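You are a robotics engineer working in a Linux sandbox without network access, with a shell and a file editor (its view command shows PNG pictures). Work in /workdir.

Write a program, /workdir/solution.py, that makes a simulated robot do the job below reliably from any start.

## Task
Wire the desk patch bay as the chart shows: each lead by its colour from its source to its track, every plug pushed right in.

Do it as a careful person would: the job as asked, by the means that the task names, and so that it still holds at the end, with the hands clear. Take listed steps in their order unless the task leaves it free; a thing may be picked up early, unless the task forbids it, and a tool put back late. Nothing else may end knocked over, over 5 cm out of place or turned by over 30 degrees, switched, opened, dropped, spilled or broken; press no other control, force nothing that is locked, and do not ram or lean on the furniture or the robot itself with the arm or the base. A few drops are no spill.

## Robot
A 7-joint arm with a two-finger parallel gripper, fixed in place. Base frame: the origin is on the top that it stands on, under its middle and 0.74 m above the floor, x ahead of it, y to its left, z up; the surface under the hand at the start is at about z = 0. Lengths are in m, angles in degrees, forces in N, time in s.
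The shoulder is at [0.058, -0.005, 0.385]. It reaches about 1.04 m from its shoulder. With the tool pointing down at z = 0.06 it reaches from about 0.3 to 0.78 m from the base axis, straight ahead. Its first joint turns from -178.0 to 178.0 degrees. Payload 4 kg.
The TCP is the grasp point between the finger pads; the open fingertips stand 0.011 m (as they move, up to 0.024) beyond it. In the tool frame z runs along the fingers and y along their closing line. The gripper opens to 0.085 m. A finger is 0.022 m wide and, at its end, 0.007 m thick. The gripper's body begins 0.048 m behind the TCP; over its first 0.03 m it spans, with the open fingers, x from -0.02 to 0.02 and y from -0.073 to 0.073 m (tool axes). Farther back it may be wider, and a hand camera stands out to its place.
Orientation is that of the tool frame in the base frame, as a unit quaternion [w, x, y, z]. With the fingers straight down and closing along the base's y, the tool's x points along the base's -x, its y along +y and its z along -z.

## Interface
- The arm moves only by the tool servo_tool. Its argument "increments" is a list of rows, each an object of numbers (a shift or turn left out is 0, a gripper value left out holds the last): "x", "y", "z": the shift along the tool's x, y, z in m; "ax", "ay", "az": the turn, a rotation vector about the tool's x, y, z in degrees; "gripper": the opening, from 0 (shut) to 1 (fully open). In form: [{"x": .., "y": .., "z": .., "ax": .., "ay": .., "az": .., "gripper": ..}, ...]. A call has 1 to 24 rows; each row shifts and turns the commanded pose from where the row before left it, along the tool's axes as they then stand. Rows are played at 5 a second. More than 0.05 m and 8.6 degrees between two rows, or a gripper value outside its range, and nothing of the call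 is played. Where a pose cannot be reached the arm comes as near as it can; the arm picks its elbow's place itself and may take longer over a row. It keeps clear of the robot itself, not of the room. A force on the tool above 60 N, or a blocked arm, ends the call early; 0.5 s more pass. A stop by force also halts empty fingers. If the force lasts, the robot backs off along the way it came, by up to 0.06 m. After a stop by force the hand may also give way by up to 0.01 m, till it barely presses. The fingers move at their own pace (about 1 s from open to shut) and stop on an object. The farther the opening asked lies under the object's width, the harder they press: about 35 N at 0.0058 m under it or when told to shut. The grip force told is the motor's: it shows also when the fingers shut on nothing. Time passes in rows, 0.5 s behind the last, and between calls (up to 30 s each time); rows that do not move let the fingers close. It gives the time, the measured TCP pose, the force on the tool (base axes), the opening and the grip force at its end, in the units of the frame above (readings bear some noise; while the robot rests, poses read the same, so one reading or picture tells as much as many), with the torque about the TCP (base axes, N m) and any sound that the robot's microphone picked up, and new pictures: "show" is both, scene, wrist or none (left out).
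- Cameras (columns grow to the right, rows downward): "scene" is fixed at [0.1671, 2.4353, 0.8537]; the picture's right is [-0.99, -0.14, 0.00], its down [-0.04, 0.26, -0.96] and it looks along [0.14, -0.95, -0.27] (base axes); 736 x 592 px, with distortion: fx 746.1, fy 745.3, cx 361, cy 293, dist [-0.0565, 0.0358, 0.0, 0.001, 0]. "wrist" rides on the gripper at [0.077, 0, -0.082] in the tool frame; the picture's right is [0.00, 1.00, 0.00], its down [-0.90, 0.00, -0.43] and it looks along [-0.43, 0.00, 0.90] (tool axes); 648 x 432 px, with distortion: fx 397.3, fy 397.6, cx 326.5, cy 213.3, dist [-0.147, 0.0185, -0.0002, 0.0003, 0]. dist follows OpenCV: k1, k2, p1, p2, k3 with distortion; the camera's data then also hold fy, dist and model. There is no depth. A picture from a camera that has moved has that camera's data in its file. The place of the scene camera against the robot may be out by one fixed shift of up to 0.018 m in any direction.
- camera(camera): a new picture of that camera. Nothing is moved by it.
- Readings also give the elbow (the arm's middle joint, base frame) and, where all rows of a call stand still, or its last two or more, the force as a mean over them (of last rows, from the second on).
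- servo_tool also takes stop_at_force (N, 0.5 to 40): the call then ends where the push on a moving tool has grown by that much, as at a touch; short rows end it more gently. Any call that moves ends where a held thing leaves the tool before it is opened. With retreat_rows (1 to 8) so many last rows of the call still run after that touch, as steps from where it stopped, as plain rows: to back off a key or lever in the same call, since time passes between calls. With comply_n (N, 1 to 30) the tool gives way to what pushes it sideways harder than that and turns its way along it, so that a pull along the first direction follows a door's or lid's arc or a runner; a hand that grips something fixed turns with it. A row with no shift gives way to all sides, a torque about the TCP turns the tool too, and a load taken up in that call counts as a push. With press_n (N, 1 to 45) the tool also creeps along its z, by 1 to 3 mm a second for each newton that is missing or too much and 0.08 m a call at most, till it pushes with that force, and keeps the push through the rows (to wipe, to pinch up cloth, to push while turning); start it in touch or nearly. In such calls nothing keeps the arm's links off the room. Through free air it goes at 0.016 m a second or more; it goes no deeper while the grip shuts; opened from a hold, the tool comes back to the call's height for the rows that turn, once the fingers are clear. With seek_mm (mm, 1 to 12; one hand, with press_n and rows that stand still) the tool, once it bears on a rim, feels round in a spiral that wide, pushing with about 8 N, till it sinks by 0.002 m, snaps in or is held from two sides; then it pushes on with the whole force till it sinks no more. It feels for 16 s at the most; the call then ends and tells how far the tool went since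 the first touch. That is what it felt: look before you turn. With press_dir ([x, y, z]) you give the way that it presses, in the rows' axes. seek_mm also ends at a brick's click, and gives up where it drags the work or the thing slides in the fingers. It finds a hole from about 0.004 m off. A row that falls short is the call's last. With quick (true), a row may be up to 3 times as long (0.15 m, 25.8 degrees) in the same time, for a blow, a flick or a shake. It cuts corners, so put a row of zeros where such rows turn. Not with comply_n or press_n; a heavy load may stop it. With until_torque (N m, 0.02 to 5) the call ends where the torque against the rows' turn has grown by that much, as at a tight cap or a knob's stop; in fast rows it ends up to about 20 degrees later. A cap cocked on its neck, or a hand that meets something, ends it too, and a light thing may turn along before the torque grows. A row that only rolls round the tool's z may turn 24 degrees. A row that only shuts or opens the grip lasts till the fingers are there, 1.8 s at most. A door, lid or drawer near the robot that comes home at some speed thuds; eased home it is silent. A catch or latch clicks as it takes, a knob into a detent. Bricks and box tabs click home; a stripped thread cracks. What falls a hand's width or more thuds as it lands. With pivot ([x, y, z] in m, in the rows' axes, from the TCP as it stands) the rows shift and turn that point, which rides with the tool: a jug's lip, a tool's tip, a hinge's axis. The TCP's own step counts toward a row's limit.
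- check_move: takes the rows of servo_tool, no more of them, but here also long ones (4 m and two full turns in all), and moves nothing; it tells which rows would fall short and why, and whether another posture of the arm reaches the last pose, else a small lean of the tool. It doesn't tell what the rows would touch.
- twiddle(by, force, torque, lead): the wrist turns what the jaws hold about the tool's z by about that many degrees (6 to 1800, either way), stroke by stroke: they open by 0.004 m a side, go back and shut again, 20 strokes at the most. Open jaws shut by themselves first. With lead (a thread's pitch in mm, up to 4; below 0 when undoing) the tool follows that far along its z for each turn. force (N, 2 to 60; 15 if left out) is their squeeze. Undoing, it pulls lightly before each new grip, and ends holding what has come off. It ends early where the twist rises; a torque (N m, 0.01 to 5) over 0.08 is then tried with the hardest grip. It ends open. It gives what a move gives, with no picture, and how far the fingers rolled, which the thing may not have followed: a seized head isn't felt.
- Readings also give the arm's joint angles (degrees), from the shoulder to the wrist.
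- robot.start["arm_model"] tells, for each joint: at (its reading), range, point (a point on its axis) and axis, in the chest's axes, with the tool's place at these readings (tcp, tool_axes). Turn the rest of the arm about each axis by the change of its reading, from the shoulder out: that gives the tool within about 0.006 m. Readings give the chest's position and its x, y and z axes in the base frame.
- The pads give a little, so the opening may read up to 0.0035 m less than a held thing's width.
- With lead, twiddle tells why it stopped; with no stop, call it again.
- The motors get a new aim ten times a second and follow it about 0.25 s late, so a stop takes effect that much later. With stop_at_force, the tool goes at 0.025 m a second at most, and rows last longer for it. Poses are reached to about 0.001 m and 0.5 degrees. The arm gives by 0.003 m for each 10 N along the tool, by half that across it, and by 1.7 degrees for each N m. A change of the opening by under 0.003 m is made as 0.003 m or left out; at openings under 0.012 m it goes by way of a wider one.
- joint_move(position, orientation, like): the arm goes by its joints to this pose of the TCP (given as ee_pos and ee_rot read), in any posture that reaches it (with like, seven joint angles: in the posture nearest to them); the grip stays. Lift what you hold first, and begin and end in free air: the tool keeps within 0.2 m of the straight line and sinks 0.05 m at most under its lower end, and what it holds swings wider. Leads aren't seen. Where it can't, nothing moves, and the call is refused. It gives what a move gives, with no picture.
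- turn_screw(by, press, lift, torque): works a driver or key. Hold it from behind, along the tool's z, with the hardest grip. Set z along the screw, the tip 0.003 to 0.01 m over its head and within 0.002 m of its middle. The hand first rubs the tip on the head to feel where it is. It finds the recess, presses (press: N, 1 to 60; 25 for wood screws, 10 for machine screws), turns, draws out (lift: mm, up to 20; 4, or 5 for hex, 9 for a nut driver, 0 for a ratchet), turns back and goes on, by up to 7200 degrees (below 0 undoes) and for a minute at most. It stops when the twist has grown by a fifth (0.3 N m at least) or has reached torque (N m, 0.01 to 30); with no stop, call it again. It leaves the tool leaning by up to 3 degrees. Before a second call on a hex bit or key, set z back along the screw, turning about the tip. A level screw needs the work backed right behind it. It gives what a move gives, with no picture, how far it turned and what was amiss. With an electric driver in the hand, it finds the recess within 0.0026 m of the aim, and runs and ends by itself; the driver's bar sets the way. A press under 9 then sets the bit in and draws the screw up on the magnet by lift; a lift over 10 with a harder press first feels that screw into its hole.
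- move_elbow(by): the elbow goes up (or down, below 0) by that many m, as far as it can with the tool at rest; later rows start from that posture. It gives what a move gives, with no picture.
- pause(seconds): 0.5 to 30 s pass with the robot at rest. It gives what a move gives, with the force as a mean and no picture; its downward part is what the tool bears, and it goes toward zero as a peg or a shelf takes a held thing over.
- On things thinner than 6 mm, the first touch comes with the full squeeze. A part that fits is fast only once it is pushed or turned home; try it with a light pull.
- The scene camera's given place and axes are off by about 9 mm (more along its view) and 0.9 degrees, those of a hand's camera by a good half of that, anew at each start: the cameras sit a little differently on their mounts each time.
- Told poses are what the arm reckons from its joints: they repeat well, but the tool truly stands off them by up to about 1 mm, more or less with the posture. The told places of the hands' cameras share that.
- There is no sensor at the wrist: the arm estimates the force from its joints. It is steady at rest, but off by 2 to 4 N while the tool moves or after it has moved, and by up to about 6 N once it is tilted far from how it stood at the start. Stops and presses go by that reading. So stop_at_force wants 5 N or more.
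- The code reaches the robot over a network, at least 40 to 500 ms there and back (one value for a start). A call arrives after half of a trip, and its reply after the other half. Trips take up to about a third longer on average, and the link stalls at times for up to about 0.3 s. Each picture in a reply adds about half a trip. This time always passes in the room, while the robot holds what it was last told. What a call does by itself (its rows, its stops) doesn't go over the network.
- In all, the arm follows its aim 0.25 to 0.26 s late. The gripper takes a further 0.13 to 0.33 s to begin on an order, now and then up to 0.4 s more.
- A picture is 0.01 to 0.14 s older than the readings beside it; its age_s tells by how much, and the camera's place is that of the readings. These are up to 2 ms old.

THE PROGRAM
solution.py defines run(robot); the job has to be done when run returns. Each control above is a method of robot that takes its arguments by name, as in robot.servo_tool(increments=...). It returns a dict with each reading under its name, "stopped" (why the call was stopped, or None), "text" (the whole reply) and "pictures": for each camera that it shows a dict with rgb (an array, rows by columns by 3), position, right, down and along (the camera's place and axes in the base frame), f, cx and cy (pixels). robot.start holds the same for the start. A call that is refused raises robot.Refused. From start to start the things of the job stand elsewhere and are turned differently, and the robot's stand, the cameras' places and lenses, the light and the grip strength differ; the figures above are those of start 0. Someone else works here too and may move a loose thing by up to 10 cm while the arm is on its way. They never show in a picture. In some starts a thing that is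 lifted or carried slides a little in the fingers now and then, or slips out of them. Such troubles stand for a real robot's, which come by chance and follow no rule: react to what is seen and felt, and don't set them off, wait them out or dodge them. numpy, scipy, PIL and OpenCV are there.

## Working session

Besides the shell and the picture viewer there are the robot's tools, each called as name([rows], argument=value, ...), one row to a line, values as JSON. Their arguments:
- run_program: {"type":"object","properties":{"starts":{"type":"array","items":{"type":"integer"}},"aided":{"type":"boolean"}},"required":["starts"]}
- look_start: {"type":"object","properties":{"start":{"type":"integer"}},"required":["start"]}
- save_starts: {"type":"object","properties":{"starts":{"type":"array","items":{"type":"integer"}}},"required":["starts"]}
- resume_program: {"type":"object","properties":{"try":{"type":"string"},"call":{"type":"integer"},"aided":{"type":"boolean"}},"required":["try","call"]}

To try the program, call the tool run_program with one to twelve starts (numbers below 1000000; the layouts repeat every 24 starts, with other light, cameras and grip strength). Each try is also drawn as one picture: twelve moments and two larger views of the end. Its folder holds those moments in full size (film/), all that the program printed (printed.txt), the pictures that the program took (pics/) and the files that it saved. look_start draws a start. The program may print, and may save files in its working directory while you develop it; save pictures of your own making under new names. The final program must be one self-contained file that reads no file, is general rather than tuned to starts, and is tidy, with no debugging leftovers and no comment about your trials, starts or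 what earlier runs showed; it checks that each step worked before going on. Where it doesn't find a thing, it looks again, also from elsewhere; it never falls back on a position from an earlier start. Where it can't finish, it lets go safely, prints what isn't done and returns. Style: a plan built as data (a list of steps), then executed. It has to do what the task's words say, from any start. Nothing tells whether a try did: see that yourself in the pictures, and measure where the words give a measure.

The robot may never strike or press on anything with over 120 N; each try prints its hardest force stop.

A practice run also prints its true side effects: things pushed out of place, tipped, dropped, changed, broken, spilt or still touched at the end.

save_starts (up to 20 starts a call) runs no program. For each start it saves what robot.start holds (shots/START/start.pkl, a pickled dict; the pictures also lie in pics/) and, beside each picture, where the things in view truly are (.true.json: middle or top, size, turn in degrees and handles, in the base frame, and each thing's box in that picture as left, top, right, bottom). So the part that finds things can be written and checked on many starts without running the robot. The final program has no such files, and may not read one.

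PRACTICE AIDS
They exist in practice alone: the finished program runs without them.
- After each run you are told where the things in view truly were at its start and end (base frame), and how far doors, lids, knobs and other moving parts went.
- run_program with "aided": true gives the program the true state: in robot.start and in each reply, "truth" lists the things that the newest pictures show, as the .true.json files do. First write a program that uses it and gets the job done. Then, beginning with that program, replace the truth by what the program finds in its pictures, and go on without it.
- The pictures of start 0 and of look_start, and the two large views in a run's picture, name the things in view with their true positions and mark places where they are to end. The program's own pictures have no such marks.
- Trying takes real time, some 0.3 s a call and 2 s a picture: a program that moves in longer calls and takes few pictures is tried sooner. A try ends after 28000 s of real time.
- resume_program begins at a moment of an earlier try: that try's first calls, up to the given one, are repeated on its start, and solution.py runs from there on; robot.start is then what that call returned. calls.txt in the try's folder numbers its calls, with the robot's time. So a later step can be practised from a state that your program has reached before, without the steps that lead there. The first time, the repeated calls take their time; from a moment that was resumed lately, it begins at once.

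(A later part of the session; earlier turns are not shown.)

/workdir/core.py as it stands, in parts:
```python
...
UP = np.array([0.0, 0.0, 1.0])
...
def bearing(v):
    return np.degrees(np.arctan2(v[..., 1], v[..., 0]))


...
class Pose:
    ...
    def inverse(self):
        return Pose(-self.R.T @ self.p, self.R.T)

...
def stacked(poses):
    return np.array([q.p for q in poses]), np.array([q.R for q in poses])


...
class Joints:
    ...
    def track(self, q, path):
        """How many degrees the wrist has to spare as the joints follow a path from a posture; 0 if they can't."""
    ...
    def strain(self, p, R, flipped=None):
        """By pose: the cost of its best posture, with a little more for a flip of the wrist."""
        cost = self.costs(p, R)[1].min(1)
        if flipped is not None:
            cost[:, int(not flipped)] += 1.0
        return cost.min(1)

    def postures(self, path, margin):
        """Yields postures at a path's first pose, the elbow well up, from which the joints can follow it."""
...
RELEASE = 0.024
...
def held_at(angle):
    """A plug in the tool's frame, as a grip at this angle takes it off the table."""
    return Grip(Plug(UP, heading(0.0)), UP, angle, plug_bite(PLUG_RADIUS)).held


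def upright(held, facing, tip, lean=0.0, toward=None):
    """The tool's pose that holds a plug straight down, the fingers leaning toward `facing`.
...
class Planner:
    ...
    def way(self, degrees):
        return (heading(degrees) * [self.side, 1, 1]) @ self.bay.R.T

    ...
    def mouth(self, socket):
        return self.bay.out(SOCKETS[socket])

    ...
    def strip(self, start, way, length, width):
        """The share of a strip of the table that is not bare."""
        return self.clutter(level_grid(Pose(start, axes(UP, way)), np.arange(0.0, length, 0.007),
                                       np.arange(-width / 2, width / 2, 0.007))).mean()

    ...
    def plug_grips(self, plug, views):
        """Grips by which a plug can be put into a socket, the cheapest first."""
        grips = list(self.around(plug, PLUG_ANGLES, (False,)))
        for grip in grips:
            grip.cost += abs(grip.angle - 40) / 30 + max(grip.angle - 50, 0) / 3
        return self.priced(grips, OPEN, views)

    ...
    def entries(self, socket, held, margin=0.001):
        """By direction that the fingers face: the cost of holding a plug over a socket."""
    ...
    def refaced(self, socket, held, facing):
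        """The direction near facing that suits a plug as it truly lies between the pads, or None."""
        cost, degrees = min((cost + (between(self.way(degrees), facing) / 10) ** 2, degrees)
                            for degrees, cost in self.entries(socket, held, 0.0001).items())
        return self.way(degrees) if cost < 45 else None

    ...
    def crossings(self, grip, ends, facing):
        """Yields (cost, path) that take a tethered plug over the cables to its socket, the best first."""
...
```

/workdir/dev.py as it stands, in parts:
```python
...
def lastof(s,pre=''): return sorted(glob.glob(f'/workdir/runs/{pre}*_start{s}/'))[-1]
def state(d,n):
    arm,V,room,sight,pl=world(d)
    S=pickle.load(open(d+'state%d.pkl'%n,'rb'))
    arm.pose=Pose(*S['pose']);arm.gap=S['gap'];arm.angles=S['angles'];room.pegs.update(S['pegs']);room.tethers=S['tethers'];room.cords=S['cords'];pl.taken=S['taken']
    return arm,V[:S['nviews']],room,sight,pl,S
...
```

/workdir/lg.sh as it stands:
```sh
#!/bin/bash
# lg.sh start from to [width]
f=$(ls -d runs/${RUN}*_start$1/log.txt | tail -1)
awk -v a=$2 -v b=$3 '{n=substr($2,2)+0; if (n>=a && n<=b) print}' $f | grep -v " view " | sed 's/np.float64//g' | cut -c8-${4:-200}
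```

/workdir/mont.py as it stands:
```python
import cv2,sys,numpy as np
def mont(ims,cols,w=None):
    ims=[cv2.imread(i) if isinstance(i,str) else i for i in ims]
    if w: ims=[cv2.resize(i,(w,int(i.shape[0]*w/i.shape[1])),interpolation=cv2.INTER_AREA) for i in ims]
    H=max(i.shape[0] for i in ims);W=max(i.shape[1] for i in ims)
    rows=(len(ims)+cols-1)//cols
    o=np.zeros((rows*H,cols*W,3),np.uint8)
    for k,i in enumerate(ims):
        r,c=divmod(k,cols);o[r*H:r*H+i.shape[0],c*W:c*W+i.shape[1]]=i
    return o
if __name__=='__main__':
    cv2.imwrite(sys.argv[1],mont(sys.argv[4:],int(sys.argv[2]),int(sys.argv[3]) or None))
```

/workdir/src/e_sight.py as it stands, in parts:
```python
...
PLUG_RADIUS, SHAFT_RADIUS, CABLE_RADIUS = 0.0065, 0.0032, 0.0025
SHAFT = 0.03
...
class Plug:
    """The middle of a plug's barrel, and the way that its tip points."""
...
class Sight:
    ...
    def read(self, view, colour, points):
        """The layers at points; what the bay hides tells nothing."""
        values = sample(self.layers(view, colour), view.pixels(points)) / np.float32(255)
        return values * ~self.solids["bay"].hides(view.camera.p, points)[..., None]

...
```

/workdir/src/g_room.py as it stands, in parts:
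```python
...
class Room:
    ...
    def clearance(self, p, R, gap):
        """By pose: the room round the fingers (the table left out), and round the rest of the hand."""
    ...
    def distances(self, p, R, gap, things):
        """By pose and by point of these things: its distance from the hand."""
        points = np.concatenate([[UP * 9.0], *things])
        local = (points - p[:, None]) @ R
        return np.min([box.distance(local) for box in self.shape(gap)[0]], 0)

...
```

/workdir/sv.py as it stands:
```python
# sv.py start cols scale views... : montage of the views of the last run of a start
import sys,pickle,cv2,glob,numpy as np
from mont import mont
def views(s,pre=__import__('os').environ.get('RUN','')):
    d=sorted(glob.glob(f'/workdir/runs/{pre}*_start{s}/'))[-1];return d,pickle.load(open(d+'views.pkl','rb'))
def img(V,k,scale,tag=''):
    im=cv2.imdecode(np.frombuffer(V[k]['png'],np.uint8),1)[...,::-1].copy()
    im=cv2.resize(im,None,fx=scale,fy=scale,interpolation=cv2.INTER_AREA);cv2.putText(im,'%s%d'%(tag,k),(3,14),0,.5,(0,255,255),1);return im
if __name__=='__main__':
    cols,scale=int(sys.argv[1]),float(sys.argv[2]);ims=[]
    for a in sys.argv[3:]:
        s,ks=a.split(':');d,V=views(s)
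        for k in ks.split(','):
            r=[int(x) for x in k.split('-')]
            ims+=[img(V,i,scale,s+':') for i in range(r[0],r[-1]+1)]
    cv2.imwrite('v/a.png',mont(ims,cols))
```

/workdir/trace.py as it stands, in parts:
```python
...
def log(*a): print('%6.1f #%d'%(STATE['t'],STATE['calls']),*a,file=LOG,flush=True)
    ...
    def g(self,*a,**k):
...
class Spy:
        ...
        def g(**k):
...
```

```bash
cd /workdir && RUN=049 ./lg.sh 53 530 600 170; echo ...; RUN=049 ./lg.sh 53 755 815 170; grep -n " view " runs/049_start53/log.txt | awk '{n=substr($3,2)+0; if (n>=530 && n<=815) printf "%s:%s ", $3, $5}'
```

```text
#533 in hand Plug([0.0004 0.001  0.0215] [ 0.8  -0.02  0.6 ] 3.79) 0.0128 
#537 STOP stopped in row 4: the force on the tool changed by as much as was aske [0.5739, 0.2064, 0.1048] [-1.5, 0.8, 1.7]
#538 STOP stopped in row 10: it sank and bears again, or is held from two sides; [0.5732, 0.207, 0.0923] [-0.3, 0.1, 2.8]
#538 pressed (10,) [0.5732 0.207  0.0923] [-0.3  0.1  2.8] 0.0128
#540 pressed ((15.3),) [0.5737 0.207  0.09  ] [-4.3 -0.7 14.1] 0.0128
#542 pressed ((24.3),) [0.5742 0.2067 0.0804] [-5.5 -1.3 24.6] 0.0132
#547 proud 5.0 []
#550 pinched 0.0064
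#552 pressed ((17.799999999999997),) [0.5771 0.2045 0.109 ] [-5.  -1.4 18. ] 0.0064
#554 pressed ((29.4),) [0.5771 0.2043 0.1082] [-7.6 -0.8 29.8] 0.0064
#558 proud 5.0 []
#558 > comb Pose([0.577 0.205 0.069] z[ 0.58 -0.56 -0.6 ]) 
#567 STOP stopped in row 4: the force on the tool changed by as much as was aske [0.5798, 0.2021, 0.0728] [-0.6, 1.0, 2.3]
#573 STOP stopped in row 4: the force on the tool changed by as much as was aske [0.5761, 0.206, 0.0727] [-2.3, 0.3, 1.7]
#580 pinched 0.0064
#582 pressed ((21.900000000000002),) [0.5776 0.2046 0.1086] [-7.8 -1.3 21.5] 0.0068
#584 pressed ((35.1),) [0.5772 0.205  0.1074] [-9.4  0.3 35.3] 0.0068
#589 proud 4.2 []
#589 > comb Pose([0.577 0.205 0.069] z[ 0.58 -0.56 -0.6 ]) 
#592 STOP stopped in row 4: the force on the tool changed by as much as was aske [0.5747, 0.2076, 0.0727] [-2.9, 0.1, 3.5]
...
#769 pinched 0.0077
#771 pressed ((28.299999999999997),) [0.5774 0.2049 0.1053] [-9.5  0.  27. ] 0.0077
#773 STOP stopped in row 3: the force on the tool passed its limit at 60 N (the  [0.5761, 0.205, 0.1031] [2.4, 0.9, 4.6]
#773 pressed ((45.9),) [0.5761 0.205  0.1031] [2.4 0.9 4.6] 0.0073
#775 proud 2.4 []
#775 ! mend the blue plug did not go home
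#775 > put_down 
#791 > mend blue 
#798 proud 2.0 []
#801 pinched 0.0088
#803 pressed ((18.0),) [0.5773 0.2049 0.1032] [-6.4 -0.3 18.2] 0.0077
#805 pressed ((29.6),) [0.5771 0.2047 0.1024] [-6.4  0.6 28.8] 0.0077
#810 proud 0.4 []
```

```bash
cd /workdir && RUN=049 python3 sv.py 3 0.75 48:309,310 49:270,271 50:225,226 51:232,233 52:274,275 53:245,246; grep " view " runs/049_start53/log.txt | awk '{n=substr($2,2)+0; if (n>=520 && n<=815) printf "%s:%s ", $2, $4}'; echo; grep " view " runs/049_start49/log.txt | awk '{n=substr($2,2)+0; if (n>=630 && n<=700) printf "%s:%s ", $2, $4}'; echo;  grep " view " runs/049_start48/log.txt | awk '{n=substr($2,2)+0; if (n>=240 && n<=300) printf "%s:%s ", $2, $4}'
```

```text
#524:101 #529:102 #533:103 #547:104 #558:105 #589:106 #620:107 #651:108 #658:109 #661:110 #664:111 #667:112 #674:113 #686:114 #716:115 #747:116 #775:117 #782:118 #785:119 #788:120 #791:121 #798:122 #810:123 
#634:108 #636:109 #641:110 #646:111 #649:112 #651:113 #666:114 #677:115 #680:116 #684:117 #688:118 #691:119 #694:120 #698:121 #700:122 
#244:50 #248:51 #251:52 #253:53 #255:54 #257:55 #261:56 #263:57 #265:58 #267:59 #277:60 #280:61 #284:62 #287:63 #290:64 #293:65 #298:66 
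```

View /workdir/v/a.png

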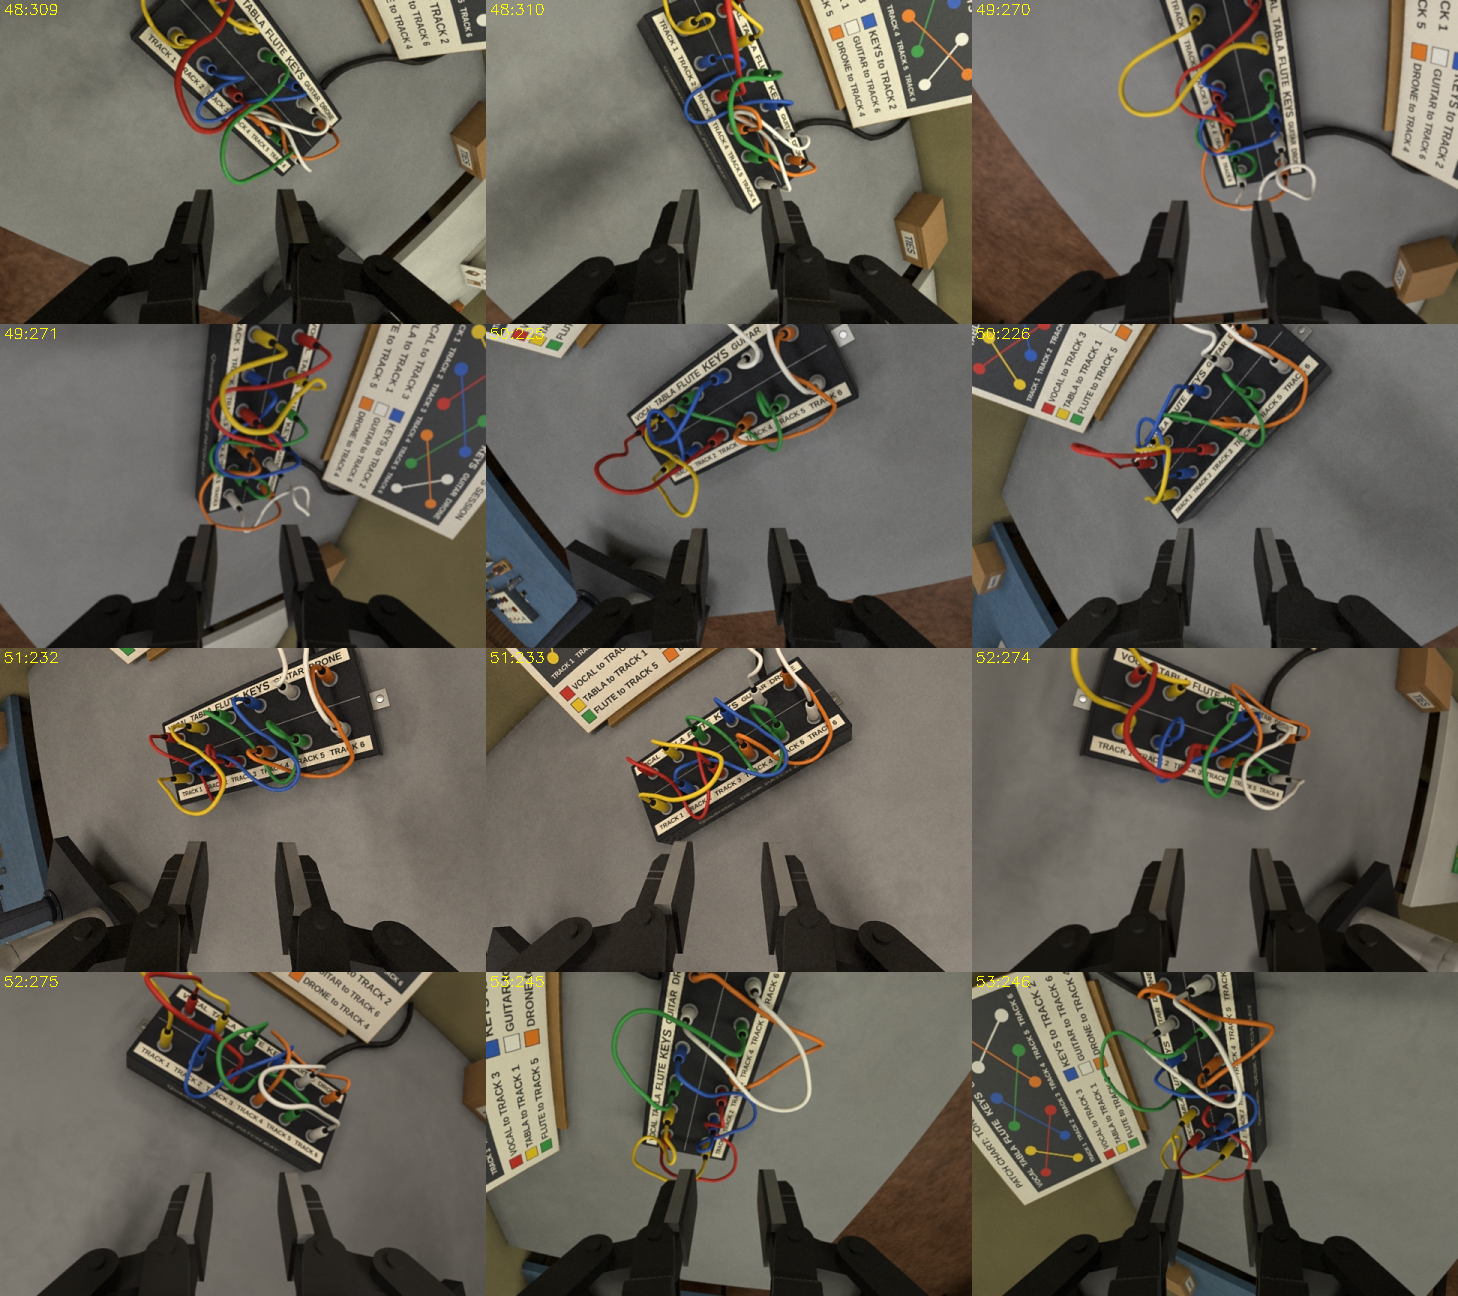

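```bash
cd /workdir && RUN=049 python3 sv.py 4 0.7 53:101-107,116,117,123 49:110-114 48:53-59; RUN=049 ./lg.sh 53 515 534 170; RUN=049 ./lg.sh 48 244 290 170
```

```text
#517 checked Plug([0.3856 0.1676 0.0109] [-0.98  0.09 -0.17] 0.93) 
#519 checked Plug([0.3866 0.1668 0.0065] [-1.    0.07 -0.  ] 0.95) 
#524 in hand Plug([-0.0012  0.0012  0.0239] [0.77 0.01 0.64] 3.68) 0.0132 
#528 > insert [0, 1] [ 0.709 -0.705  0.   ] 
#529 in hand Plug([-0.002   0.0013  0.0234] [ 0.77 -0.01  0.64] 3.70) 0.0128 
#533 in hand Plug([0.0004 0.001  0.0215] [ 0.8  -0.02  0.6 ] 3.79) 0.0128 
#244 in hand Plug([-0.0001 -0.0009  0.0221] [0.58 0.02 0.81] 3.79) 0.014 
#247 > insert [0, 0] [-0.004 -1.     0.   ] 
#248 in hand Plug([ 0.0001 -0.0005  0.0213] [0.57 0.01 0.82] 3.86) 0.014 
#251 in hand Plug([ 0.0001 -0.0002  0.022 ] [0.62 0.01 0.78] 3.84) 0.014 
#253 in hand Plug([ 0.0001 -0.0002  0.0219] [0.57 0.01 0.82] 3.57) 0.014 
#255 in hand Plug([-0.0004 -0.0003  0.0224] [0.65 0.01 0.76] 3.79) 0.014 
#257 in hand Plug([-0.0005  0.      0.0216] [0.58 0.01 0.81] 3.75) 0.014 
#258 littered
#261 in hand Plug([-0.0004 -0.0004  0.0224] [0.64 0.01 0.77] 3.79) 0.014 
#263 in hand Plug([-0.0005 -0.0005  0.0218] [0.58 0.01 0.81] 3.89) 0.014 
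#265 in hand Plug([-0.0015 -0.0005  0.0235] [0.68 0.01 0.74] 3.80) 0.014 
#267 in hand Plug([-0.001   0.      0.0231] [0.59 0.01 0.81] 3.47) 0.014 
#268 ! insert the plug can't be made out between the fingers
#268 > put_down 
#270 STOP stopped in row 2: the force on the tool changed by as much as was aske [0.6003, -0.1648, 0.0997] [0.8, -2.3, -2.4]
#287 > second_end yellow 
#290 plugs yellow ['Plug([ 0.5862 -0.178   0.0514] [0.83 0.39 0.39] 0.58)', 'Plug([ 0.5251 -0.2523  0.0565] [0.57 0.15 0.81] 0.52)', 'Plug([ 0.5789 -0.246   0.0574
```

View /workdir/v/a.png

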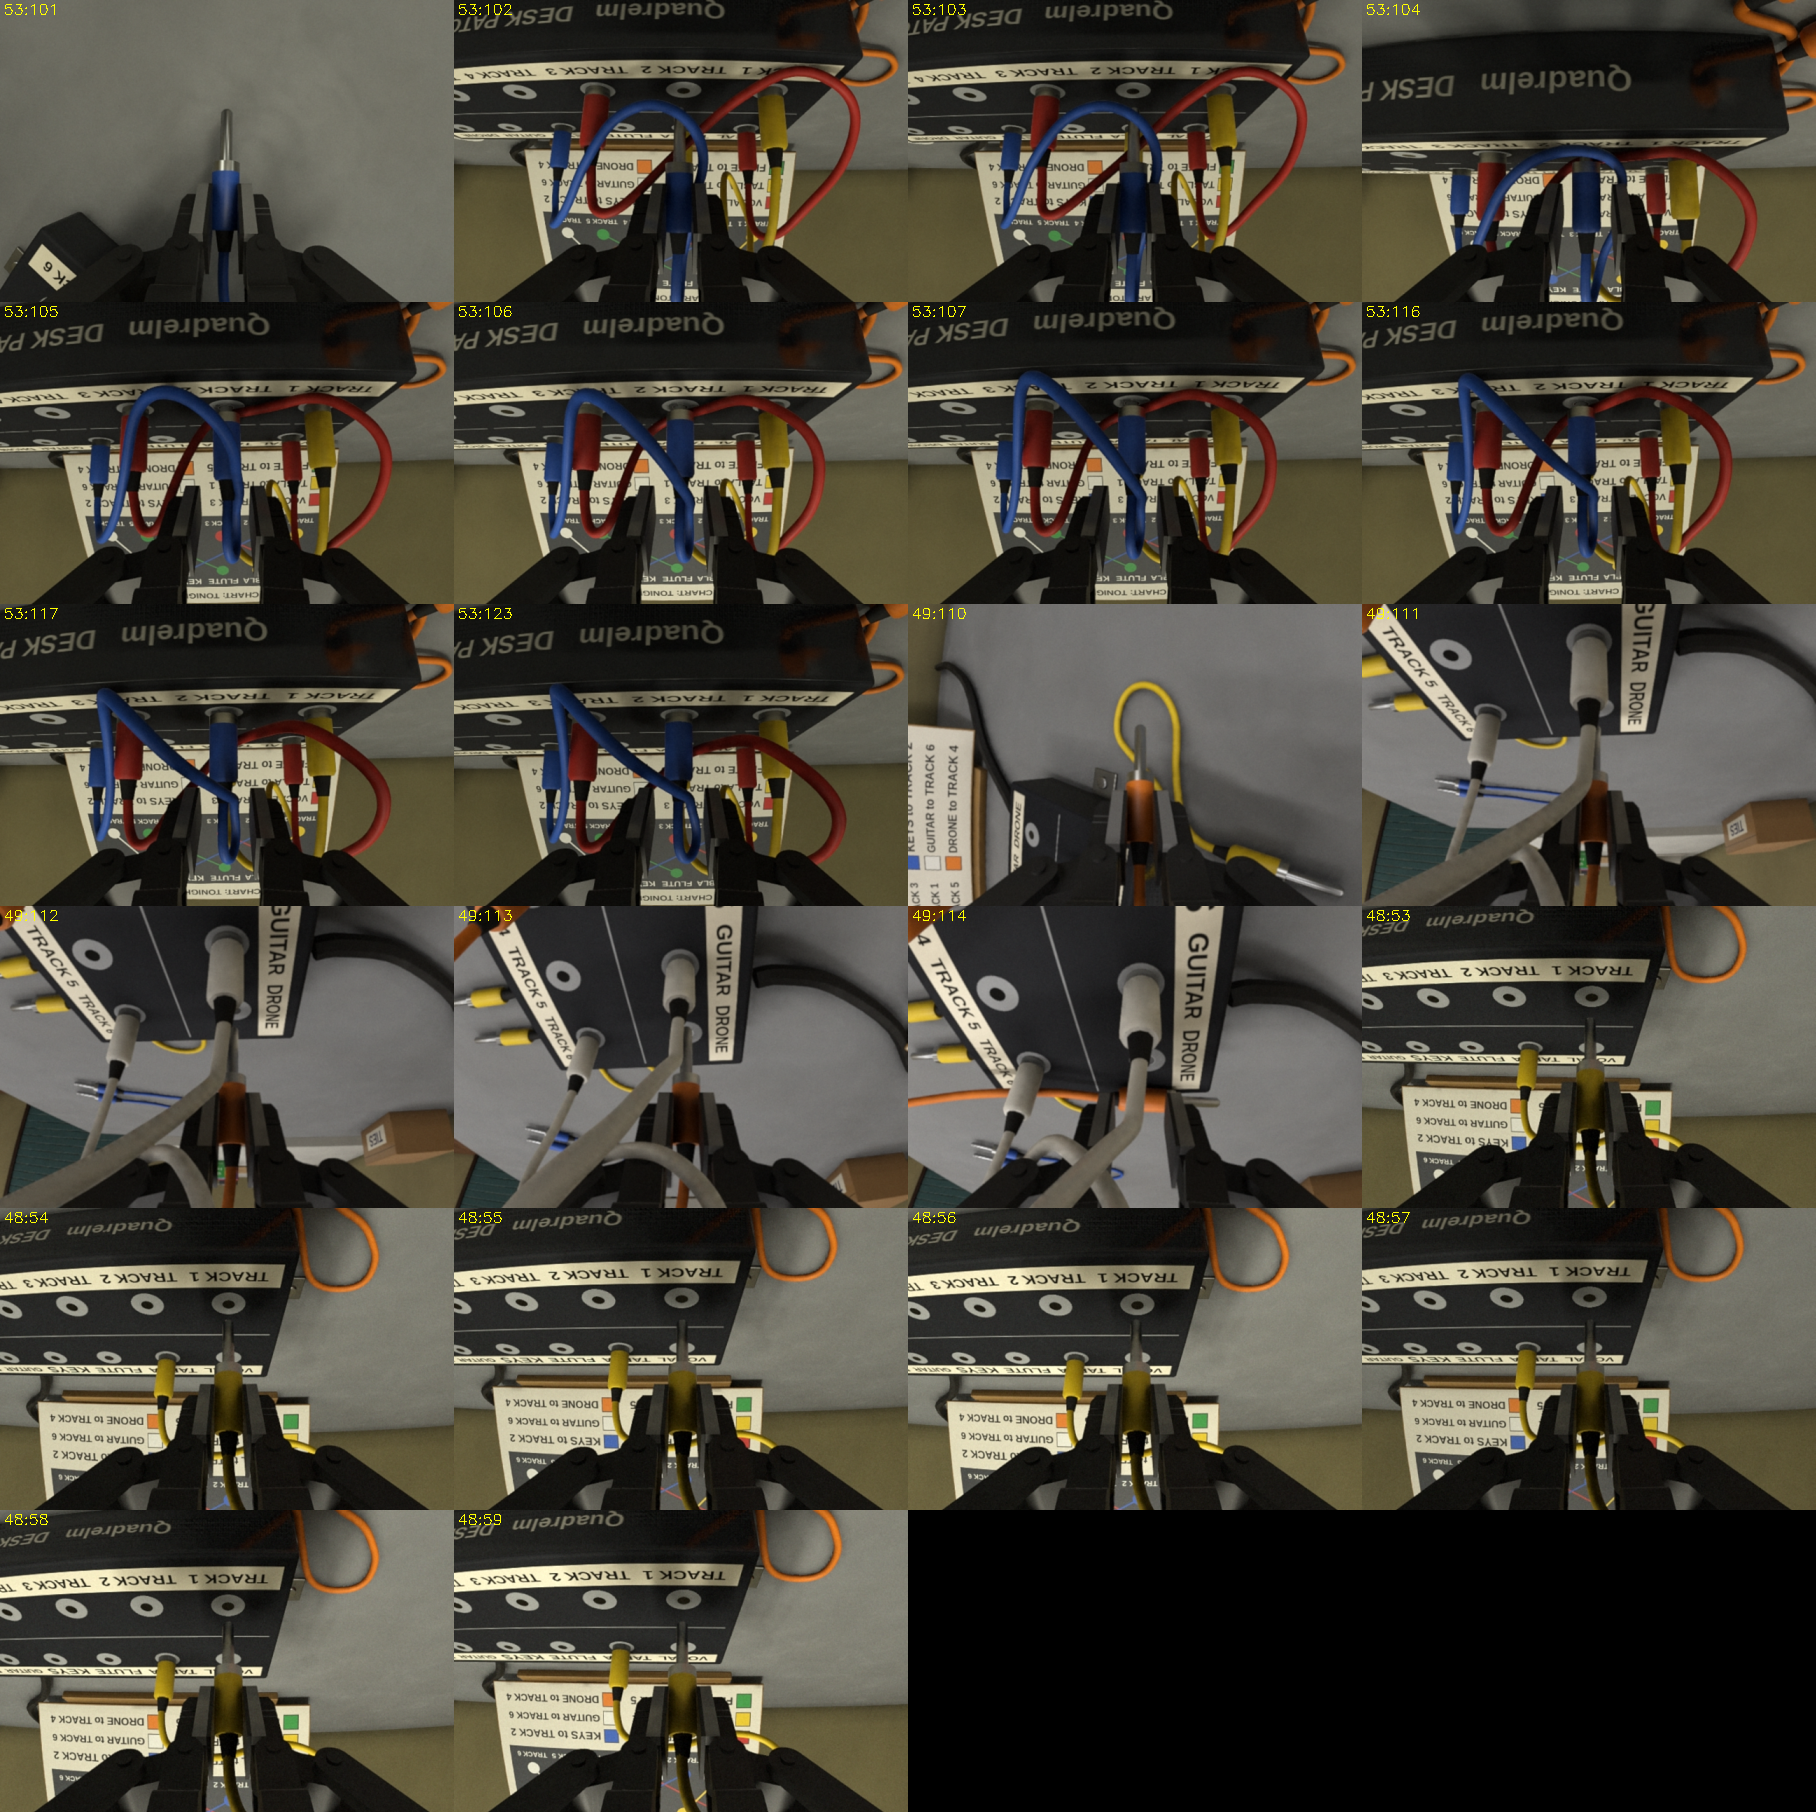

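```bash
cd /workdir && cat dev.py; cat > t76.py <<'EOF'
from dev import *
d=lastof(49,'049')
EOF
sed -n 1,30p t74.py
```

```text
from core import *
import pickle,glob,os,time
from mont import mont
np.set_printoptions(precision=4,suppress=True,linewidth=170)
def lastrun(k=-1): return sorted(glob.glob('/workdir/runs/*/'))[k]
def startof(d): return int(d.rstrip('/').split('start')[-1].split('_')[0])
def load(d,err=None):
    n=startof(d);s=pickle.load(open(f'/workdir/shots/{n if os.path.exists(f"/workdir/shots/{n}") else n%24}/start.pkl','rb'))
    class R: start=s
    arm=Arm(R);V=[]
    for x in pickle.load(open(d+'views.pkl','rb')):
        v=View.__new__(View);v.lens=arm.lens;v.told=Pose(*x['told']);v.tool=Pose(*x['tool']);v.gap=x['gap'];v.image=x['rgb'] if 'rgb' in x else cv2.imdecode(np.frombuffer(x['png'],np.uint8),1);v.grey=v.rgb.mean(2);v.layers={};V.append(v)
    return arm,V
def tri(vs,px):
    A=np.zeros((3,3));b=np.zeros(3)
    for v,p in zip(vs,px):
        r=unit(v.rays(np.array(p,float)));M=np.eye(3)-np.outer(r,r);A+=M;b+=M@v.camera.p
    return np.linalg.solve(A,b)
def bgr(v): return v.rgb[...,::-1].astype(np.uint8).copy()
def world(d,first=3):
    """rebuilds calibration, sight, planner from a run's views"""
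    arm,V=load(d)
    import re
    L=open(d+'log.txt').read()
    idx=lambda name:int(re.search(r'view (\d+)',L[L.index('> '+name):]).group(1))
    a,b=idx('measure_the_bay'),idx('survey_the_table')
    fr=[f for f in map(find_bay,V[:a]) if f][0]
    fr=facing_front(calibrate(arm.lens,V[:a],fr)[0],V[:a])
    ch=find_chart(V[a-1],fr)
    if not ch or not read_chart(V[a-1],ch[1],table_grey(V[:a],fr)): fr=Pose(fr.p,turn(UP,180)@fr.R);ch=find_chart(V[a-1],fr);print('flipped',d)
    grey=table_grey(V[:a],fr)
    fr,n=calibrate(arm.lens,V[a:b],fr)
    room=Room(arm);room.solids.update(chart_solids(ch[0]));room.add_bay(fr)
    sight=Sight(fr,room,grey);room.front=-fr.R[:,1]
    return arm,V,room,sight,Planner(room,sight)
def lastof(s,pre=''): return sorted(glob.glob(f'/workdir/runs/{pre}*_start{s}/'))[-1]
def state(d,n):
    arm,V,room,sight,pl=world(d)
    S=pickle.load(open(d+'state%d.pkl'%n,'rb'))
    arm.pose=Pose(*S['pose']);arm.gap=S['gap'];arm.angles=S['angles'];room.pegs.update(S['pegs']);room.tethers=S['tethers'];room.cords=S['cords'];pl.taken=S['taken']
    return arm,V[:S['nviews']],room,sight,pl,S
def layout(s):
    b,c,e=pickle.load(open('/workdir/lay24.pkl','rb'))[s]
    class R: start=pickle.load(open(f'/workdir/shots/{s}/start.pkl','rb'))
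    arm=Arm(R);arm.lens.error=Pose(*e);arm.gap=OPEN;room=Room(arm);room.solids.update(chart_solids(Pose(*c)));room.add_bay(Pose(*b))
    sight=Sight(Pose(*b),room,np.ones(3,np.float32));pl=Planner(room,sight);pl.taken=np.zeros((300,300),bool)
    W={'red':[2,0],'orange':[3,5],'yellow':[0,1],'green':[4,2],'blue':[1,3],'white':[5,4]}
    E=sorted((tuple(sorted(zip((TRACK,SOURCE),w),key=pl.nearness,reverse=True)) for w in W.values()),key=lambda e:pl.nearness(e[0]))
    return arm,room,sight,pl,E
def name(pl,e): return 'TS'[e[0]]+str(e[1] if pl.side>0 else 5-e[1])
from dev import *
import re,sys,core_old
for pre,s in [x.split(':') for x in sys.argv[1:]]:
    d=lastof(s,pre);L=open(d+'log.txt').read().split('\n');arm,V,room,sight,pl=world(d);del V
    old=core_old.Planner(room,sight)
    W=eval(re.search(r'(\{.*\})',[l for l in L if ' bay [' in l][0])[1])
    ns=sorted(int(f.split('state')[1][:-4]) for f in glob.glob(d+'state*.pkl'));seen=[]
    for m in (re.search(r'#(\d+) > straighten (\w+) Plug\(\[(.*?)\] \[(.*?)\]',l) for l in L):
        if not m: continue
        n=int(m[1]);plug=Plug(*(np.array(x.split(),float) for x in m.groups()[2:]))
        if any(np.linalg.norm(plug.middle-q.middle)<.015 and between(plug.way,q.way)<12 for q in seen): continue
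        seen.append(plug)
        S=pickle.load(open(d+'state%d.pkl'%max(k for k in ns if k<=n),'rb'));room.pegs.clear();room.pegs.update(S['pegs']);room.cords=S['cords'];room.tethers=S['tethers']
        E=tuple(sorted(zip((0,1),W[m[2]]),key=pl.nearness,reverse=True));o=[]
        for P in (old,pl):
            P.known.clear();t=time.time();r=P.to_second(plug,(),E,2)
            o.append(' '.join('%.0f/a%d/s%d'%(x[0],x[1].angle,getattr(x[1],'skew',0)) for x in r).ljust(26))
        c=(plug.middle-flat(pl.mouth(E[0])))@pl.bay.R*[pl.side,1,1]
        print(s,n,name(pl,E[0]),'r%d D%d h%d z%d'%(np.linalg.norm(c[:2])*1000,bearing(c)%360,bearing(plug.way@pl.bay.R*[pl.side,1,1])%360,c[2]*1000),'|',' | '.join(o),flush=True)
```

```bash
cd /workdir && cat > t76.py <<'EOF'
from dev import *
d=lastof(49,'049')
arm,V,room,sight,pl,S=state(d,611)
held=Plug([-0.0026,0.0006,0.0236],[0.63,0.01,0.78])
h40=held_at(40);print(h40.middle,h40.way)
s=(1,5)
for h,m in ((h40,.001),(held,.0001)):
    e=pl.entries(s,h,m);print({k:round(float(v),1) for k,v in e.items() if 150<=k<=300})
    p,R=stacked([upright(h,f,pl.mouth(s)) for f in pl.way(np.array([185,225,235,245,255]))])
    print(room.clearance(p-UP*SHAFT,R,RELEASE),pl.joints.strain(p-UP*SHAFT,R),pl.joints.strain(p+UP*.06,R))
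print(bearing(pl.refaced(s,held,pl.way(245.))@pl.bay.R*[pl.side,1,1]))
EOF
timeout 300 python3 t76.py; grep -h "to second\|> insert" runs/049_start*/log.txt | head -0; for s in 48 49 50 51 52 53; do python3 - $s <<'P'
import sys,re,numpy as np
L=open(f'runs/049_start{sys.argv[1]}/log.txt').read().split('\n')
b=[l for l in L if ' bay [' in l][0];m=re.search(r'bay \[(.*?)\] (\S+)',b);p=np.array(m[1].split(),float);yaw=np.radians(float(m[2]))
R=np.array([[np.cos(yaw),-np.sin(yaw)],[np.sin(yaw),np.cos(yaw)]]);side=np.sign(((np.array([.058,0])-p[:2])@R)[0]);o=[];last=''
for l in L:
    if 'to second' in l: last=re.sub(r'np.\w+','',l.split('to second')[1]);last=str([x[2] for x in eval(last.rsplit(' ',1)[0])])
    if 'to first' in l: last=''
    if '> insert' in l:
        m=re.search(r'insert \[(\d), (\d)\] \[(.*?)\]',l);f=np.array(m[3].split(),float)[:2]@R*[side,1]
        if last: o.append('%s%d:%d%s'%('TS'[int(m[1])],int(m[2]) if side>0 else 5-int(m[2]),round(np.degrees(np.arctan2(f[1],f[0]))%360),last))
print(sys.argv[1],*o)
P
done
```

```text
[-0.0033  0.      0.025 ] [0.6428 0.     0.766 ]
{150: 103.4, 155: 103.5, 160: 103.5, 165: 104.1, 170: 105.0, 175: 5.2, 180: 4.8, 185: 5.2, 190: 105.1, 195: 104.0, 200: 103.2, 205: 102.9, 210: 102.6, 215: 102.3, 220: 102.0, 225: 101.8, 230: 101.6, 235: 101.4, 240: 101.3, 245: 1.4, 250: 101.5, 255: 202.9, 260: 203.5, 265: 204.5, 270: 205.6, 275: 206.7, 280: 207.9, 285: 209.2, 290: 210.6, 295: 211.9, 300: 213.1}
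[array([0.0096, 0.0096, 0.0096, 0.0096, 0.0096]), array([0.0322, 0.0361, 0.0361, 0.0361, 0.0361])] [  0.       0.       0.0001   0.3804 202.5146] [  0.       0.       0.       0.3254 202.6504]
{150: 103.8, 155: 103.9, 160: 104.0, 165: 104.6, 170: 105.5, 175: 5.6, 180: 5.3, 185: 5.6, 190: 105.7, 195: 104.6, 200: 103.7, 205: 103.4, 210: 103.1, 215: 102.7, 220: 102.4, 225: 102.1, 230: 101.9, 235: 101.7, 240: 101.6, 245: 101.7, 250: 101.7, 255: 203.1, 260: 203.6, 265: 204.4, 270: 205.4, 275: 206.5, 280: 207.6, 285: 208.9, 290: 210.2, 295: 211.4, 300: 212.6}
[array([0.0089, 0.0089, 0.0089, 0.0089, 0.0089]), array([0.0337, 0.036 , 0.036 , 0.0361, 0.0361])] [  0.       0.       0.0002   0.3658 202.4435] [  0.       0.       0.       0.3198 202.5961]
-175.0
48 T0:90[90, 100, 90, 90, 100] T0:55[55, 45, 55, 55, 130] S0:265[265, 270, 265, 270, 265] T1:95[95, 100, 105, 110, 85] S2:270[270, 270, 270, 280, 270] T3:100[100, 100, 100, 110, 90] S4:265[265, 270, 270, 270, 280]
49 T0:90[90, 80, 90, 80, 105] S0:185[245, 245, 245, 250, 245] S0:245[245, 245, 245, 90, 90] T1:90[90, 90, 100, 90, 90] S2:260[260, 260, 260, 250, 255] T3:95[95, 85, 95, 85, 95] S4:270[270, 270, 280, 270, 280]
50 T0:90[90, 80, 90, 105, 80] S0:260[260, 260, 250, 255, 255] T1:95[95, 95, 95, 85, 95] S2:270[270, 265, 280, 275, 265] T3:95[95, 95, 95, 85, 95] S4:260[260, 265, 260, 265, 260]
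51 T0:90[90, 90, 100, 105, 100] S0:265[265, 260, 255, 250, 270] T1:95[95, 95, 85, 85, 95] S2:265[265, 275, 260, 265, 255] T3:90[85, 95, 95, 95, 95] S4:270[270, 270, 260, 285, 270]
52 T0:90[90, 90, 80, 90, 80] S0:270[270, 260, 265, 260, 255] T1:100[105, 100, 100, 100, 100] S2:270[270, 260, 250, 270, 260] T3:90[90, 80, 90, 90, 80] S4:245[250, 250, 250, 265, 265]
53 T0:100[100, 105, 100, 90, 90] S0:255[260, 255, 255, 250, 250] T1:90[90, 90, 90, 80, 80] S2:260[260, 260, 270, 250, 260] T3:100[100, 100, 90, 105, 80] S4:270[270, 270, 260, 260, 270]
```

```bash
cd /workdir && cat >> t76.py <<'EOF'
p,R=stacked([upright(held,f,pl.mouth(s)) for f in pl.way(np.array([185,225,235,245,250]))])
print(room.distances(p-UP*SHAFT,R,RELEASE,room.pegs.values()).min(1)-PLUG_RADIUS)
EOF
timeout 300 python3 t76.py | tail -1; python3 - <<'P'
import glob,re,numpy as np
D=[]
for f in sorted(glob.glob('/workdir/runs/04[3-9]*/log.txt')):
    on=False
    for l in open(f):
        if '> insert' in l: on=True;P=[];n=l.split()[1]
        elif on and ('STOP stopped' in l or ' pressed ' in l):
            m=re.search(r'\[([^\]]*)\]',l[l.index('pressed') if 'pressed' in l else 70:]);
            try: P.append(np.array(m[1].replace(',',' ').split(),float))
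            except Exception: pass
        elif on and 'in hand' in l: P=[]
        elif on and ' proud ' in l:
            on=False
            if P: D.append((round(1000*np.linalg.norm((P[-1]-P[0])[:2]),1),f.split('/')[3],n,len(P),l.split('proud')[1].strip()))
print(len(D));[print(x) for x in sorted(D)[-14:]]
P
head -c 600 runs/049_start48/calls.txt
```

```text
[ 0.0049 -0.0058 -0.0017  0.0029  0.0055]
242
(np.float64(1.8), '049_start50', '#313', 5, '10.4 []')
(np.float64(1.8), '049_start53', '#1444', 5, '-0.2 []')
(np.float64(2.0), '043_start0', '#304', 5, '-0.2 [0.052]')
(np.float64(2.0), '049_start48', '#1122', 5, '-0.6 []')
(np.float64(2.2), '045_start31', '#783', 5, '10.8 [0.062]')
(np.float64(2.2), '045_start46', '#1087', 2, '0.4 [0.052]')
(np.float64(2.2), '048_start43', '#376', 5, '0.4 [0.053]')
(np.float64(2.3), '045_start31', '#584', 5, '4.8 [0.056]')
(np.float64(2.4), '043_start9', '#1484', 4, '-0.2 [0.052]')
(np.float64(2.4), '045_start41', '#620', 5, '23.8 [0.076]')
(np.float64(2.4), '045_start43', '#1409', 5, '21.0 [0.071]')
(np.float64(3.3), '043_start2', '#1387', 4, '6.6 []')
(np.float64(3.8), '048_start45', '#402', 5, '? []')
(np.float64(15.8), '049_start49', '#645', 4, '? []')
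1 1.6 s servo_tool
2 1.7 s check_move
3 3.7 s servo_tool
4 6.1 s servo_tool
5 8.7 s servo_tool
6 9.5 s servo_tool
7 10.1 s check_move
8 12.8 s servo_tool
9 13.6 s servo_tool
10 13.9 s check_move
11 17.3 s servo_tool
12 18.1 s servo_tool
13 18.8 s check_move
14 20.8 s move_elbow
15 24.2 s servo_tool
16 25.0 s servo_tool
17 25.2 s check_move
18 28.1 s servo_tool
19 29.3 s servo_tool
20 30.1 s servo_tool
21 30.3 s check_move
22 34.1 s servo_tool
23 35.1 s servo_tool
24 35.9 s servo_tool
25 36.2 s check_move
26 39.4 s servo_tool
27 43.4 s servo_tool
28 44.1 s servo_tool
29 44.4 s check_move
30 47.
```

```bash
cd /workdir && RUN=049 ./lg.sh 48 603 700 210; RUN=049 ./lg.sh 52 407 480 210 | head -24; RUN=049 ./lg.sh 52 831 860 210
```

```text
#603 > second_end red 
#606 plugs red ['Plug([ 0.4481 -0.1673  0.0575] [0.66 0.15 0.73] 0.49)', 'Plug([ 0.6473 -0.0412  0.1567] [-0.24  0.41 -0.88] 0.49)']
#609 plugs red ['Plug([0.6041 0.0231 0.0228] [0.77 0.16 0.62] 0.79)', 'Plug([0.6052 0.0166 0.0325] [0.73 0.12 0.68] 0.66)', 'Plug([0.6052 0.008  0.0425] [ 0.64  0.73 -0.24] 0.52)']
#609 found red (-0.124 -0.233 0.023 h192) r224 D243 (-0.125 -0.227 0.033 h189) r219 D242
#609 to second [] 0.2s
#609 > straighten red Plug([0.6041 0.0231 0.0228] [0.77 0.16 0.62] 0.79) [V124, V125] 
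#612 traced [('33333333333333333333333', 110)]
#612 any grips 1 [Grip( a135 c0.0 Plug([0.6041 0.0231 0.0228] [0.77 0.16 0.62] 0.79) s0), Grip( a120 c0.0 Plug([0.6041 0.0231 0.0228] [0.77 0.16 0.62] 0.79) s0), Grip( a135 c0.0 Plug([0.6041 0.0231 0.022
#612 > take red Grip( a135 c0.0 Plug([0.6041 0.0231 0.0228] [0.77 0.16 0.62] 0.79) s0) [V124, V125, V126] [Pose([0.602 0.009 0.085] z[-0.19  0.21 -0.96]), Pose([ 0.597 -0.001  0.08 ] z[ 0.  0. -1.]), Pos
#616 checked Plug([0.6043 0.0282 0.0188] [0.78 0.44 0.44] 0.70) 
#618 checked Plug([0.5998 0.0308 0.0085] [ 0.76  0.64 -0.11] 0.90) 
#623 fell short [ 11.2  95.5  -1.7   5.6  17.1 114.9  28.7]
#623 ! take the arm fell short of its way
#623 > put_down 
#640 > second_end red 
#643 plugs red ['Plug([0.6023 0.0341 0.0068] [ 0.77  0.64 -0.01] 0.86)']
#646 plugs red ['Plug([0.6024 0.0319 0.0097] [ 0.73  0.67 -0.14] 0.88)']
#646 found red (-0.122 -0.242 0.010 h223) r231 D245
#646 to second [(1.8, 40, 265, 0.14), (1.9, 35, 270, 0.14), (2.2, 45, 265, 0.14), (2.5, 35, 260, 0.14), (2.7, 40, 255, 0.14)] 3.6s
#646 > take red Grip( a40 c0.1 Plug([0.6024 0.0319 0.0097] [ 0.73  0.67 -0.14] 0.88) s0) [V133, V134] [Pose([0.588 0.013 0.067] z[ 0.49  0.45 -0.75]), Pose([ 0.573 -0.019  0.14 ] z[ 0.49  0.45 -0.75]), P
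#649 joint_move True [ -7.  23.   0.  79.   0.  25. -45.] [  4.9  23.4  18.1  79.2 -18.7  26.8 -30.6]
#651 joint_move True [ -7.  23.   0.  79.   0. -25. -45.] [-13.9  23.4 -11.3  79.1  -5.9 -25.3 -34.1]
#654 joint_move True [-19.  15.  -0. 101. 132. -52. -91.] [-29.1  15.8 -12.7 100.8 136.  -49.9 -94.5]
#657 checked Plug([0.6027 0.0318 0.0102] [ 0.72  0.67 -0.15] 0.91) 
#659 checked Plug([0.6033 0.0323 0.0095] [ 0.73  0.67 -0.14] 0.89) 
#664 in hand Plug([-0.0022 -0.0005  0.0234] [ 0.66 -0.    0.75] 4.23) 0.0128 
#664 ! second_end there is no way to the red lead's second socket
#664 > put_down 
#685 joint_move True [-29.  14.  -0. 105.   0. -25. -56.] [-49.1  15.9 -25.9 104.  -11.4 -26.  -39.1]
#687 joint_move True [-29.  14.   0. 105.   0.  25. -56.] [-19.7  13.8  11.  104.9  -7.5  25.4 -49.5]
#689 joint_move True [ 40.  13.  -0. 108.  46.  80. -49.] [ 33.6  13.5  -7.  107.6  46.6  80.8 -50.3]
#695 > second_end red 
#698 plugs red ['Plug([0.6345 0.0125 0.0066] [ 0.87  0.49 -0.01] 0.80)']
#407 > first_end blue 
#411 plugs blue ['Plug([ 0.2671 -0.2519  0.0071] [-0.88  0.48 -0.03] 0.86)', 'Plug([ 0.2446 -0.291   0.0066] [-0.87  0.5  -0.  ] 0.85)']
#414 plugs blue ['Plug([ 0.2682 -0.2494  0.0096] [-0.85  0.53  0.03] 0.92)', 'Plug([ 0.2437 -0.2893  0.0073] [-0.87  0.49 -0.04] 0.88)']
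#414 found blue (0.418 0.057 0.010 h282) (0.463 0.067 0.007 h285)
#420 traced [('44444444444333222222233', -163), ('44444444444332222222334', 187)]
#420 curls [-1] {(-1, 278): 17.0, (-1, 268): 17.0, (-1, 288): 17.0, (-1, 258): 18.3} 0.0s
#420 > take blue Grip( a40 c1.0 Plug([ 0.2437 -0.2893  0.0073] [-0.87  0.49 -0.04] 0.88) s0) [V73, V74, V75 ..4] [Pose([ 0.258 -0.297  0.086] z[-0.64  0.36 -0.67])] 
#427 checked Plug([ 0.2436 -0.2892  0.0072] [-0.87  0.5  -0.04] 0.94) 
#429 checked Plug([ 0.2438 -0.2892  0.0065] [-0.86  0.51  0.  ] 0.95) 
#434 in hand Plug([-0.0042  0.0014  0.0259] [ 0.65 -0.02  0.76] 3.10) 0.0127 
#434 to first -1 [(0.4, 288, 265, 127), (0.5, 288, 265, 127), (0.8, 278, 255, 127), (0.8, 268, 245, 127), (1.1, 288, 265, 162), (1.1, 278, 255, 162), (1.1, 288, 265, 162), (1.2, 268, 245, 162), (1.3, 268
#439 travel failed Pose([0.271 0.191 0.375] z[-0.44  0.3  -0.85])
#439 travel failed Pose([0.29  0.195 0.372] z[-0.52  0.41 -0.75])
#439 travel failed Pose([0.3   0.234 0.375] z[-0.25  0.45 -0.86])
#439 travel failed Pose([0.336 0.27  0.375] z[-0.17  0.49 -0.86])
#439 travel failed Pose([0.271 0.191 0.375] z[-0.44  0.3  -0.85])
#439 travel failed Pose([0.32  0.234 0.372] z[-0.44  0.5  -0.75])
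#439 travel failed Pose([0.29  0.195 0.372] z[-0.52  0.41 -0.75])
#439 travel failed Pose([0.356 0.268 0.372] z[-0.35  0.57 -0.75])
#439 travel failed Pose([0.336 0.27  0.375] z[-0.17  0.49 -0.86])
#439 travel failed Pose([0.3   0.234 0.375] z[-0.25  0.45 -0.86])
#439 travel failed Pose([0.309 0.204 0.368] z[-0.72  0.32 -0.62])
#439 travel failed Pose([0.378 0.301 0.375] z[-0.08  0.51 -0.86])
#439 travel failed Pose([0.339 0.24  0.368] z[-0.65  0.44 -0.62])
#831 > second_end green 
#834 plugs green ['Plug([0.4344 0.2675 0.0065] [ 0.46  0.89 -0.  ] 0.84)']
#837 plugs green ['Plug([0.4359 0.2698 0.0107] [ 0.42  0.89 -0.16] 0.84)', 'Plug([0.436  0.2698 0.0108] [ 0.42  0.89 -0.17] 0.84)']
#837 found green (-0.068 -0.192 0.011 h199) r212 D228 (-0.068 -0.192 0.011 h199) r212 D228
#837 to second [(3.2, 40, 270, 0.21), (3.2, 45, 270, 0.21), (3.4, 40, 270, 0.21), (3.8, 35, 270, 0.21), (4.1, 45, 270, 0.18)] 5.0s
#837 > take green Grip( a40 c1.4 Plug([0.4359 0.2698 0.0107] [ 0.42  0.89 -0.16] 0.84) s0) [V158, V159] [Pose([0.431 0.247 0.068] z[ 0.28  0.59 -0.76]), Pose([0.437 0.184 0.21 ] z[ 0.28  0.59 -0.76]), Po
#840 joint_move True [ 40.  13.   0.  94.   0.  25. -81.] [ 57.2  13.3  21.5  95.5 -15.6  24.9 -67.3]
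#841 joint_move True [ 40.  13.   0.  94.   0. -25. -81.] [ 29.1  14.  -14.5  93.9  -5.4 -24.7 -72. ]
#844 joint_move True [  13.   13.   -0.  103.  135.  -46. -101.] [   6.5   13.2   -7.6  103.4  136.5  -44.4 -102. ]
#847 checked Plug([0.4363 0.2696 0.0109] [ 0.43  0.89 -0.17] 0.87) 
#849 checked Plug([0.4367 0.27   0.0073] [ 0.44  0.9  -0.04] 0.89) 
#854 in hand Plug([-0.0018  0.      0.0248] [ 0.6 -0.   0.8] 3.91) 0.0127 
#854 ! second_end there is no way to the green lead's second socket
#854 > put_down 
```

```bash
cd /workdir && cat > t77.py <<'EOF'
from dev import *
for s,n,plug,s1,fac in ((48,664,Plug([0.6024,0.0319,0.0097],[0.73,0.67,-0.14]),'red',265),(52,854,Plug([0.4359,0.2698,0.0107],[0.42,0.89,-0.16]),'green',270)):
    d=lastof(s,'049');arm,V,room,sight,pl,S=state(d,n)
    held=Plug(*S['holding'][1:]);E=tuple(sorted(zip((0,1),S['wiring'][s1]),key=pl.nearness,reverse=True))
    facing=pl.way(float(fac));final=pl.refaced(E[1],held,facing)
    print(s,'final',None if final is None else bearing(final@pl.bay.R*[pl.side,1,1])%360,arm.angles)
    planned=[g for g in pl.plug_grips(plug,()) if g.angle==40 and g.skew==0][0]
    for c,path in pl.crossings(planned,E,facing):
        change=upright(planned.held,facing,UP).inverse()@upright(held,final,UP)
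        p2=path[1:-4]+[q@change for q in path[-4:]]
        q=arm.angles;ok=[round(arm.joints.track(q,[arm.pose,*p2[:k]])) for k in range(1,len(p2)+1)]
        print(round(c,1),ok,round(arm.joints.track(q,[arm.pose,*path[1:],path[-1]+UP*-.04])),[np.round(x) for x in arm.joints.postures([planned.before,planned.pose,*path],0)])
    del V
EOF
timeout 500 python3 t77.py
```

```text
48 final 265.0 [-56.   79.8 -58.  113.5 122.9  17.7 -38.3]
0.7 [0, 0, 0, 0, 0, 0, 0, 0, 0, 0] 0 []
0.9 [0, 0, 0, 0, 0, 0, 0, 0, 0, 0] 0 []
1.3 [23, 0, 0, 0, 0, 0, 0, 0, 0, 0, 0, 0] 0 [array([-19.,  54.,   0., 117.,  71., -38., -12.])]
1.5 [23, 0, 0, 0, 0, 0, 0, 0, 0, 0, 0, 0] 0 [array([-19.,  54.,   0., 117.,  71., -38., -12.])]
1.7 [23, 23, 23, 23, 4, 0, 0, 0, 0, 0] 0 []
1.9 [23, 23, 23, 23, 5, 0, 0, 0, 0, 0] 0 []
1.8 [23, 0, 0, 0, 0, 0, 0, 0, 0, 0, 0, 0] 0 [array([-19.,  54.,   0., 117.,  71., -38., -12.])]
2.2 [23, 0, 0, 0, 0, 0, 0, 0, 0, 0, 0, 0] 0 [array([-19.,  54.,   0., 117.,  71., -38., -12.])]
52 final 270.0 [-30.5  87.4 -63.3 132.9 145.8  42.6 -63.3]
1.2 [0, 0, 0, 0, 0, 0, 0, 0, 0, 0] 0 []
1.8 [0, 0, 0, 0, 0, 0, 0, 0, 0, 0] 0 []
1.8 [3, 0, 0, 0, 0, 0, 0, 0, 0, 0, 0, 0] 0 [array([ 13.,  54.,  -0., 136.,  44., -47.,  11.])]
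2.4 [3, 0, 0, 0, 0, 0, 0, 0, 0, 0, 0, 0] 0 [array([ 13.,  54.,  -0., 136.,  44., -47.,  11.])]
2.1 [3, 3, 3, 3, 3, 0, 0, 0, 0, 0] 0 []
2.5 [3, 3, 3, 3, 3, 0, 0, 0, 0, 0] 0 []
2.6 [3, 0, 0, 0, 0, 0, 0, 0, 0, 0, 0, 0] 0 [array([ 13.,  54.,  -0., 136.,  44., -47.,  11.])]
3.0 [3, 0, 0, 0, 0, 0, 0, 0, 0, 0, 0, 0] 0 [array([ 13.,  54.,  -0., 136.,  44., -47.,  11.])]
```

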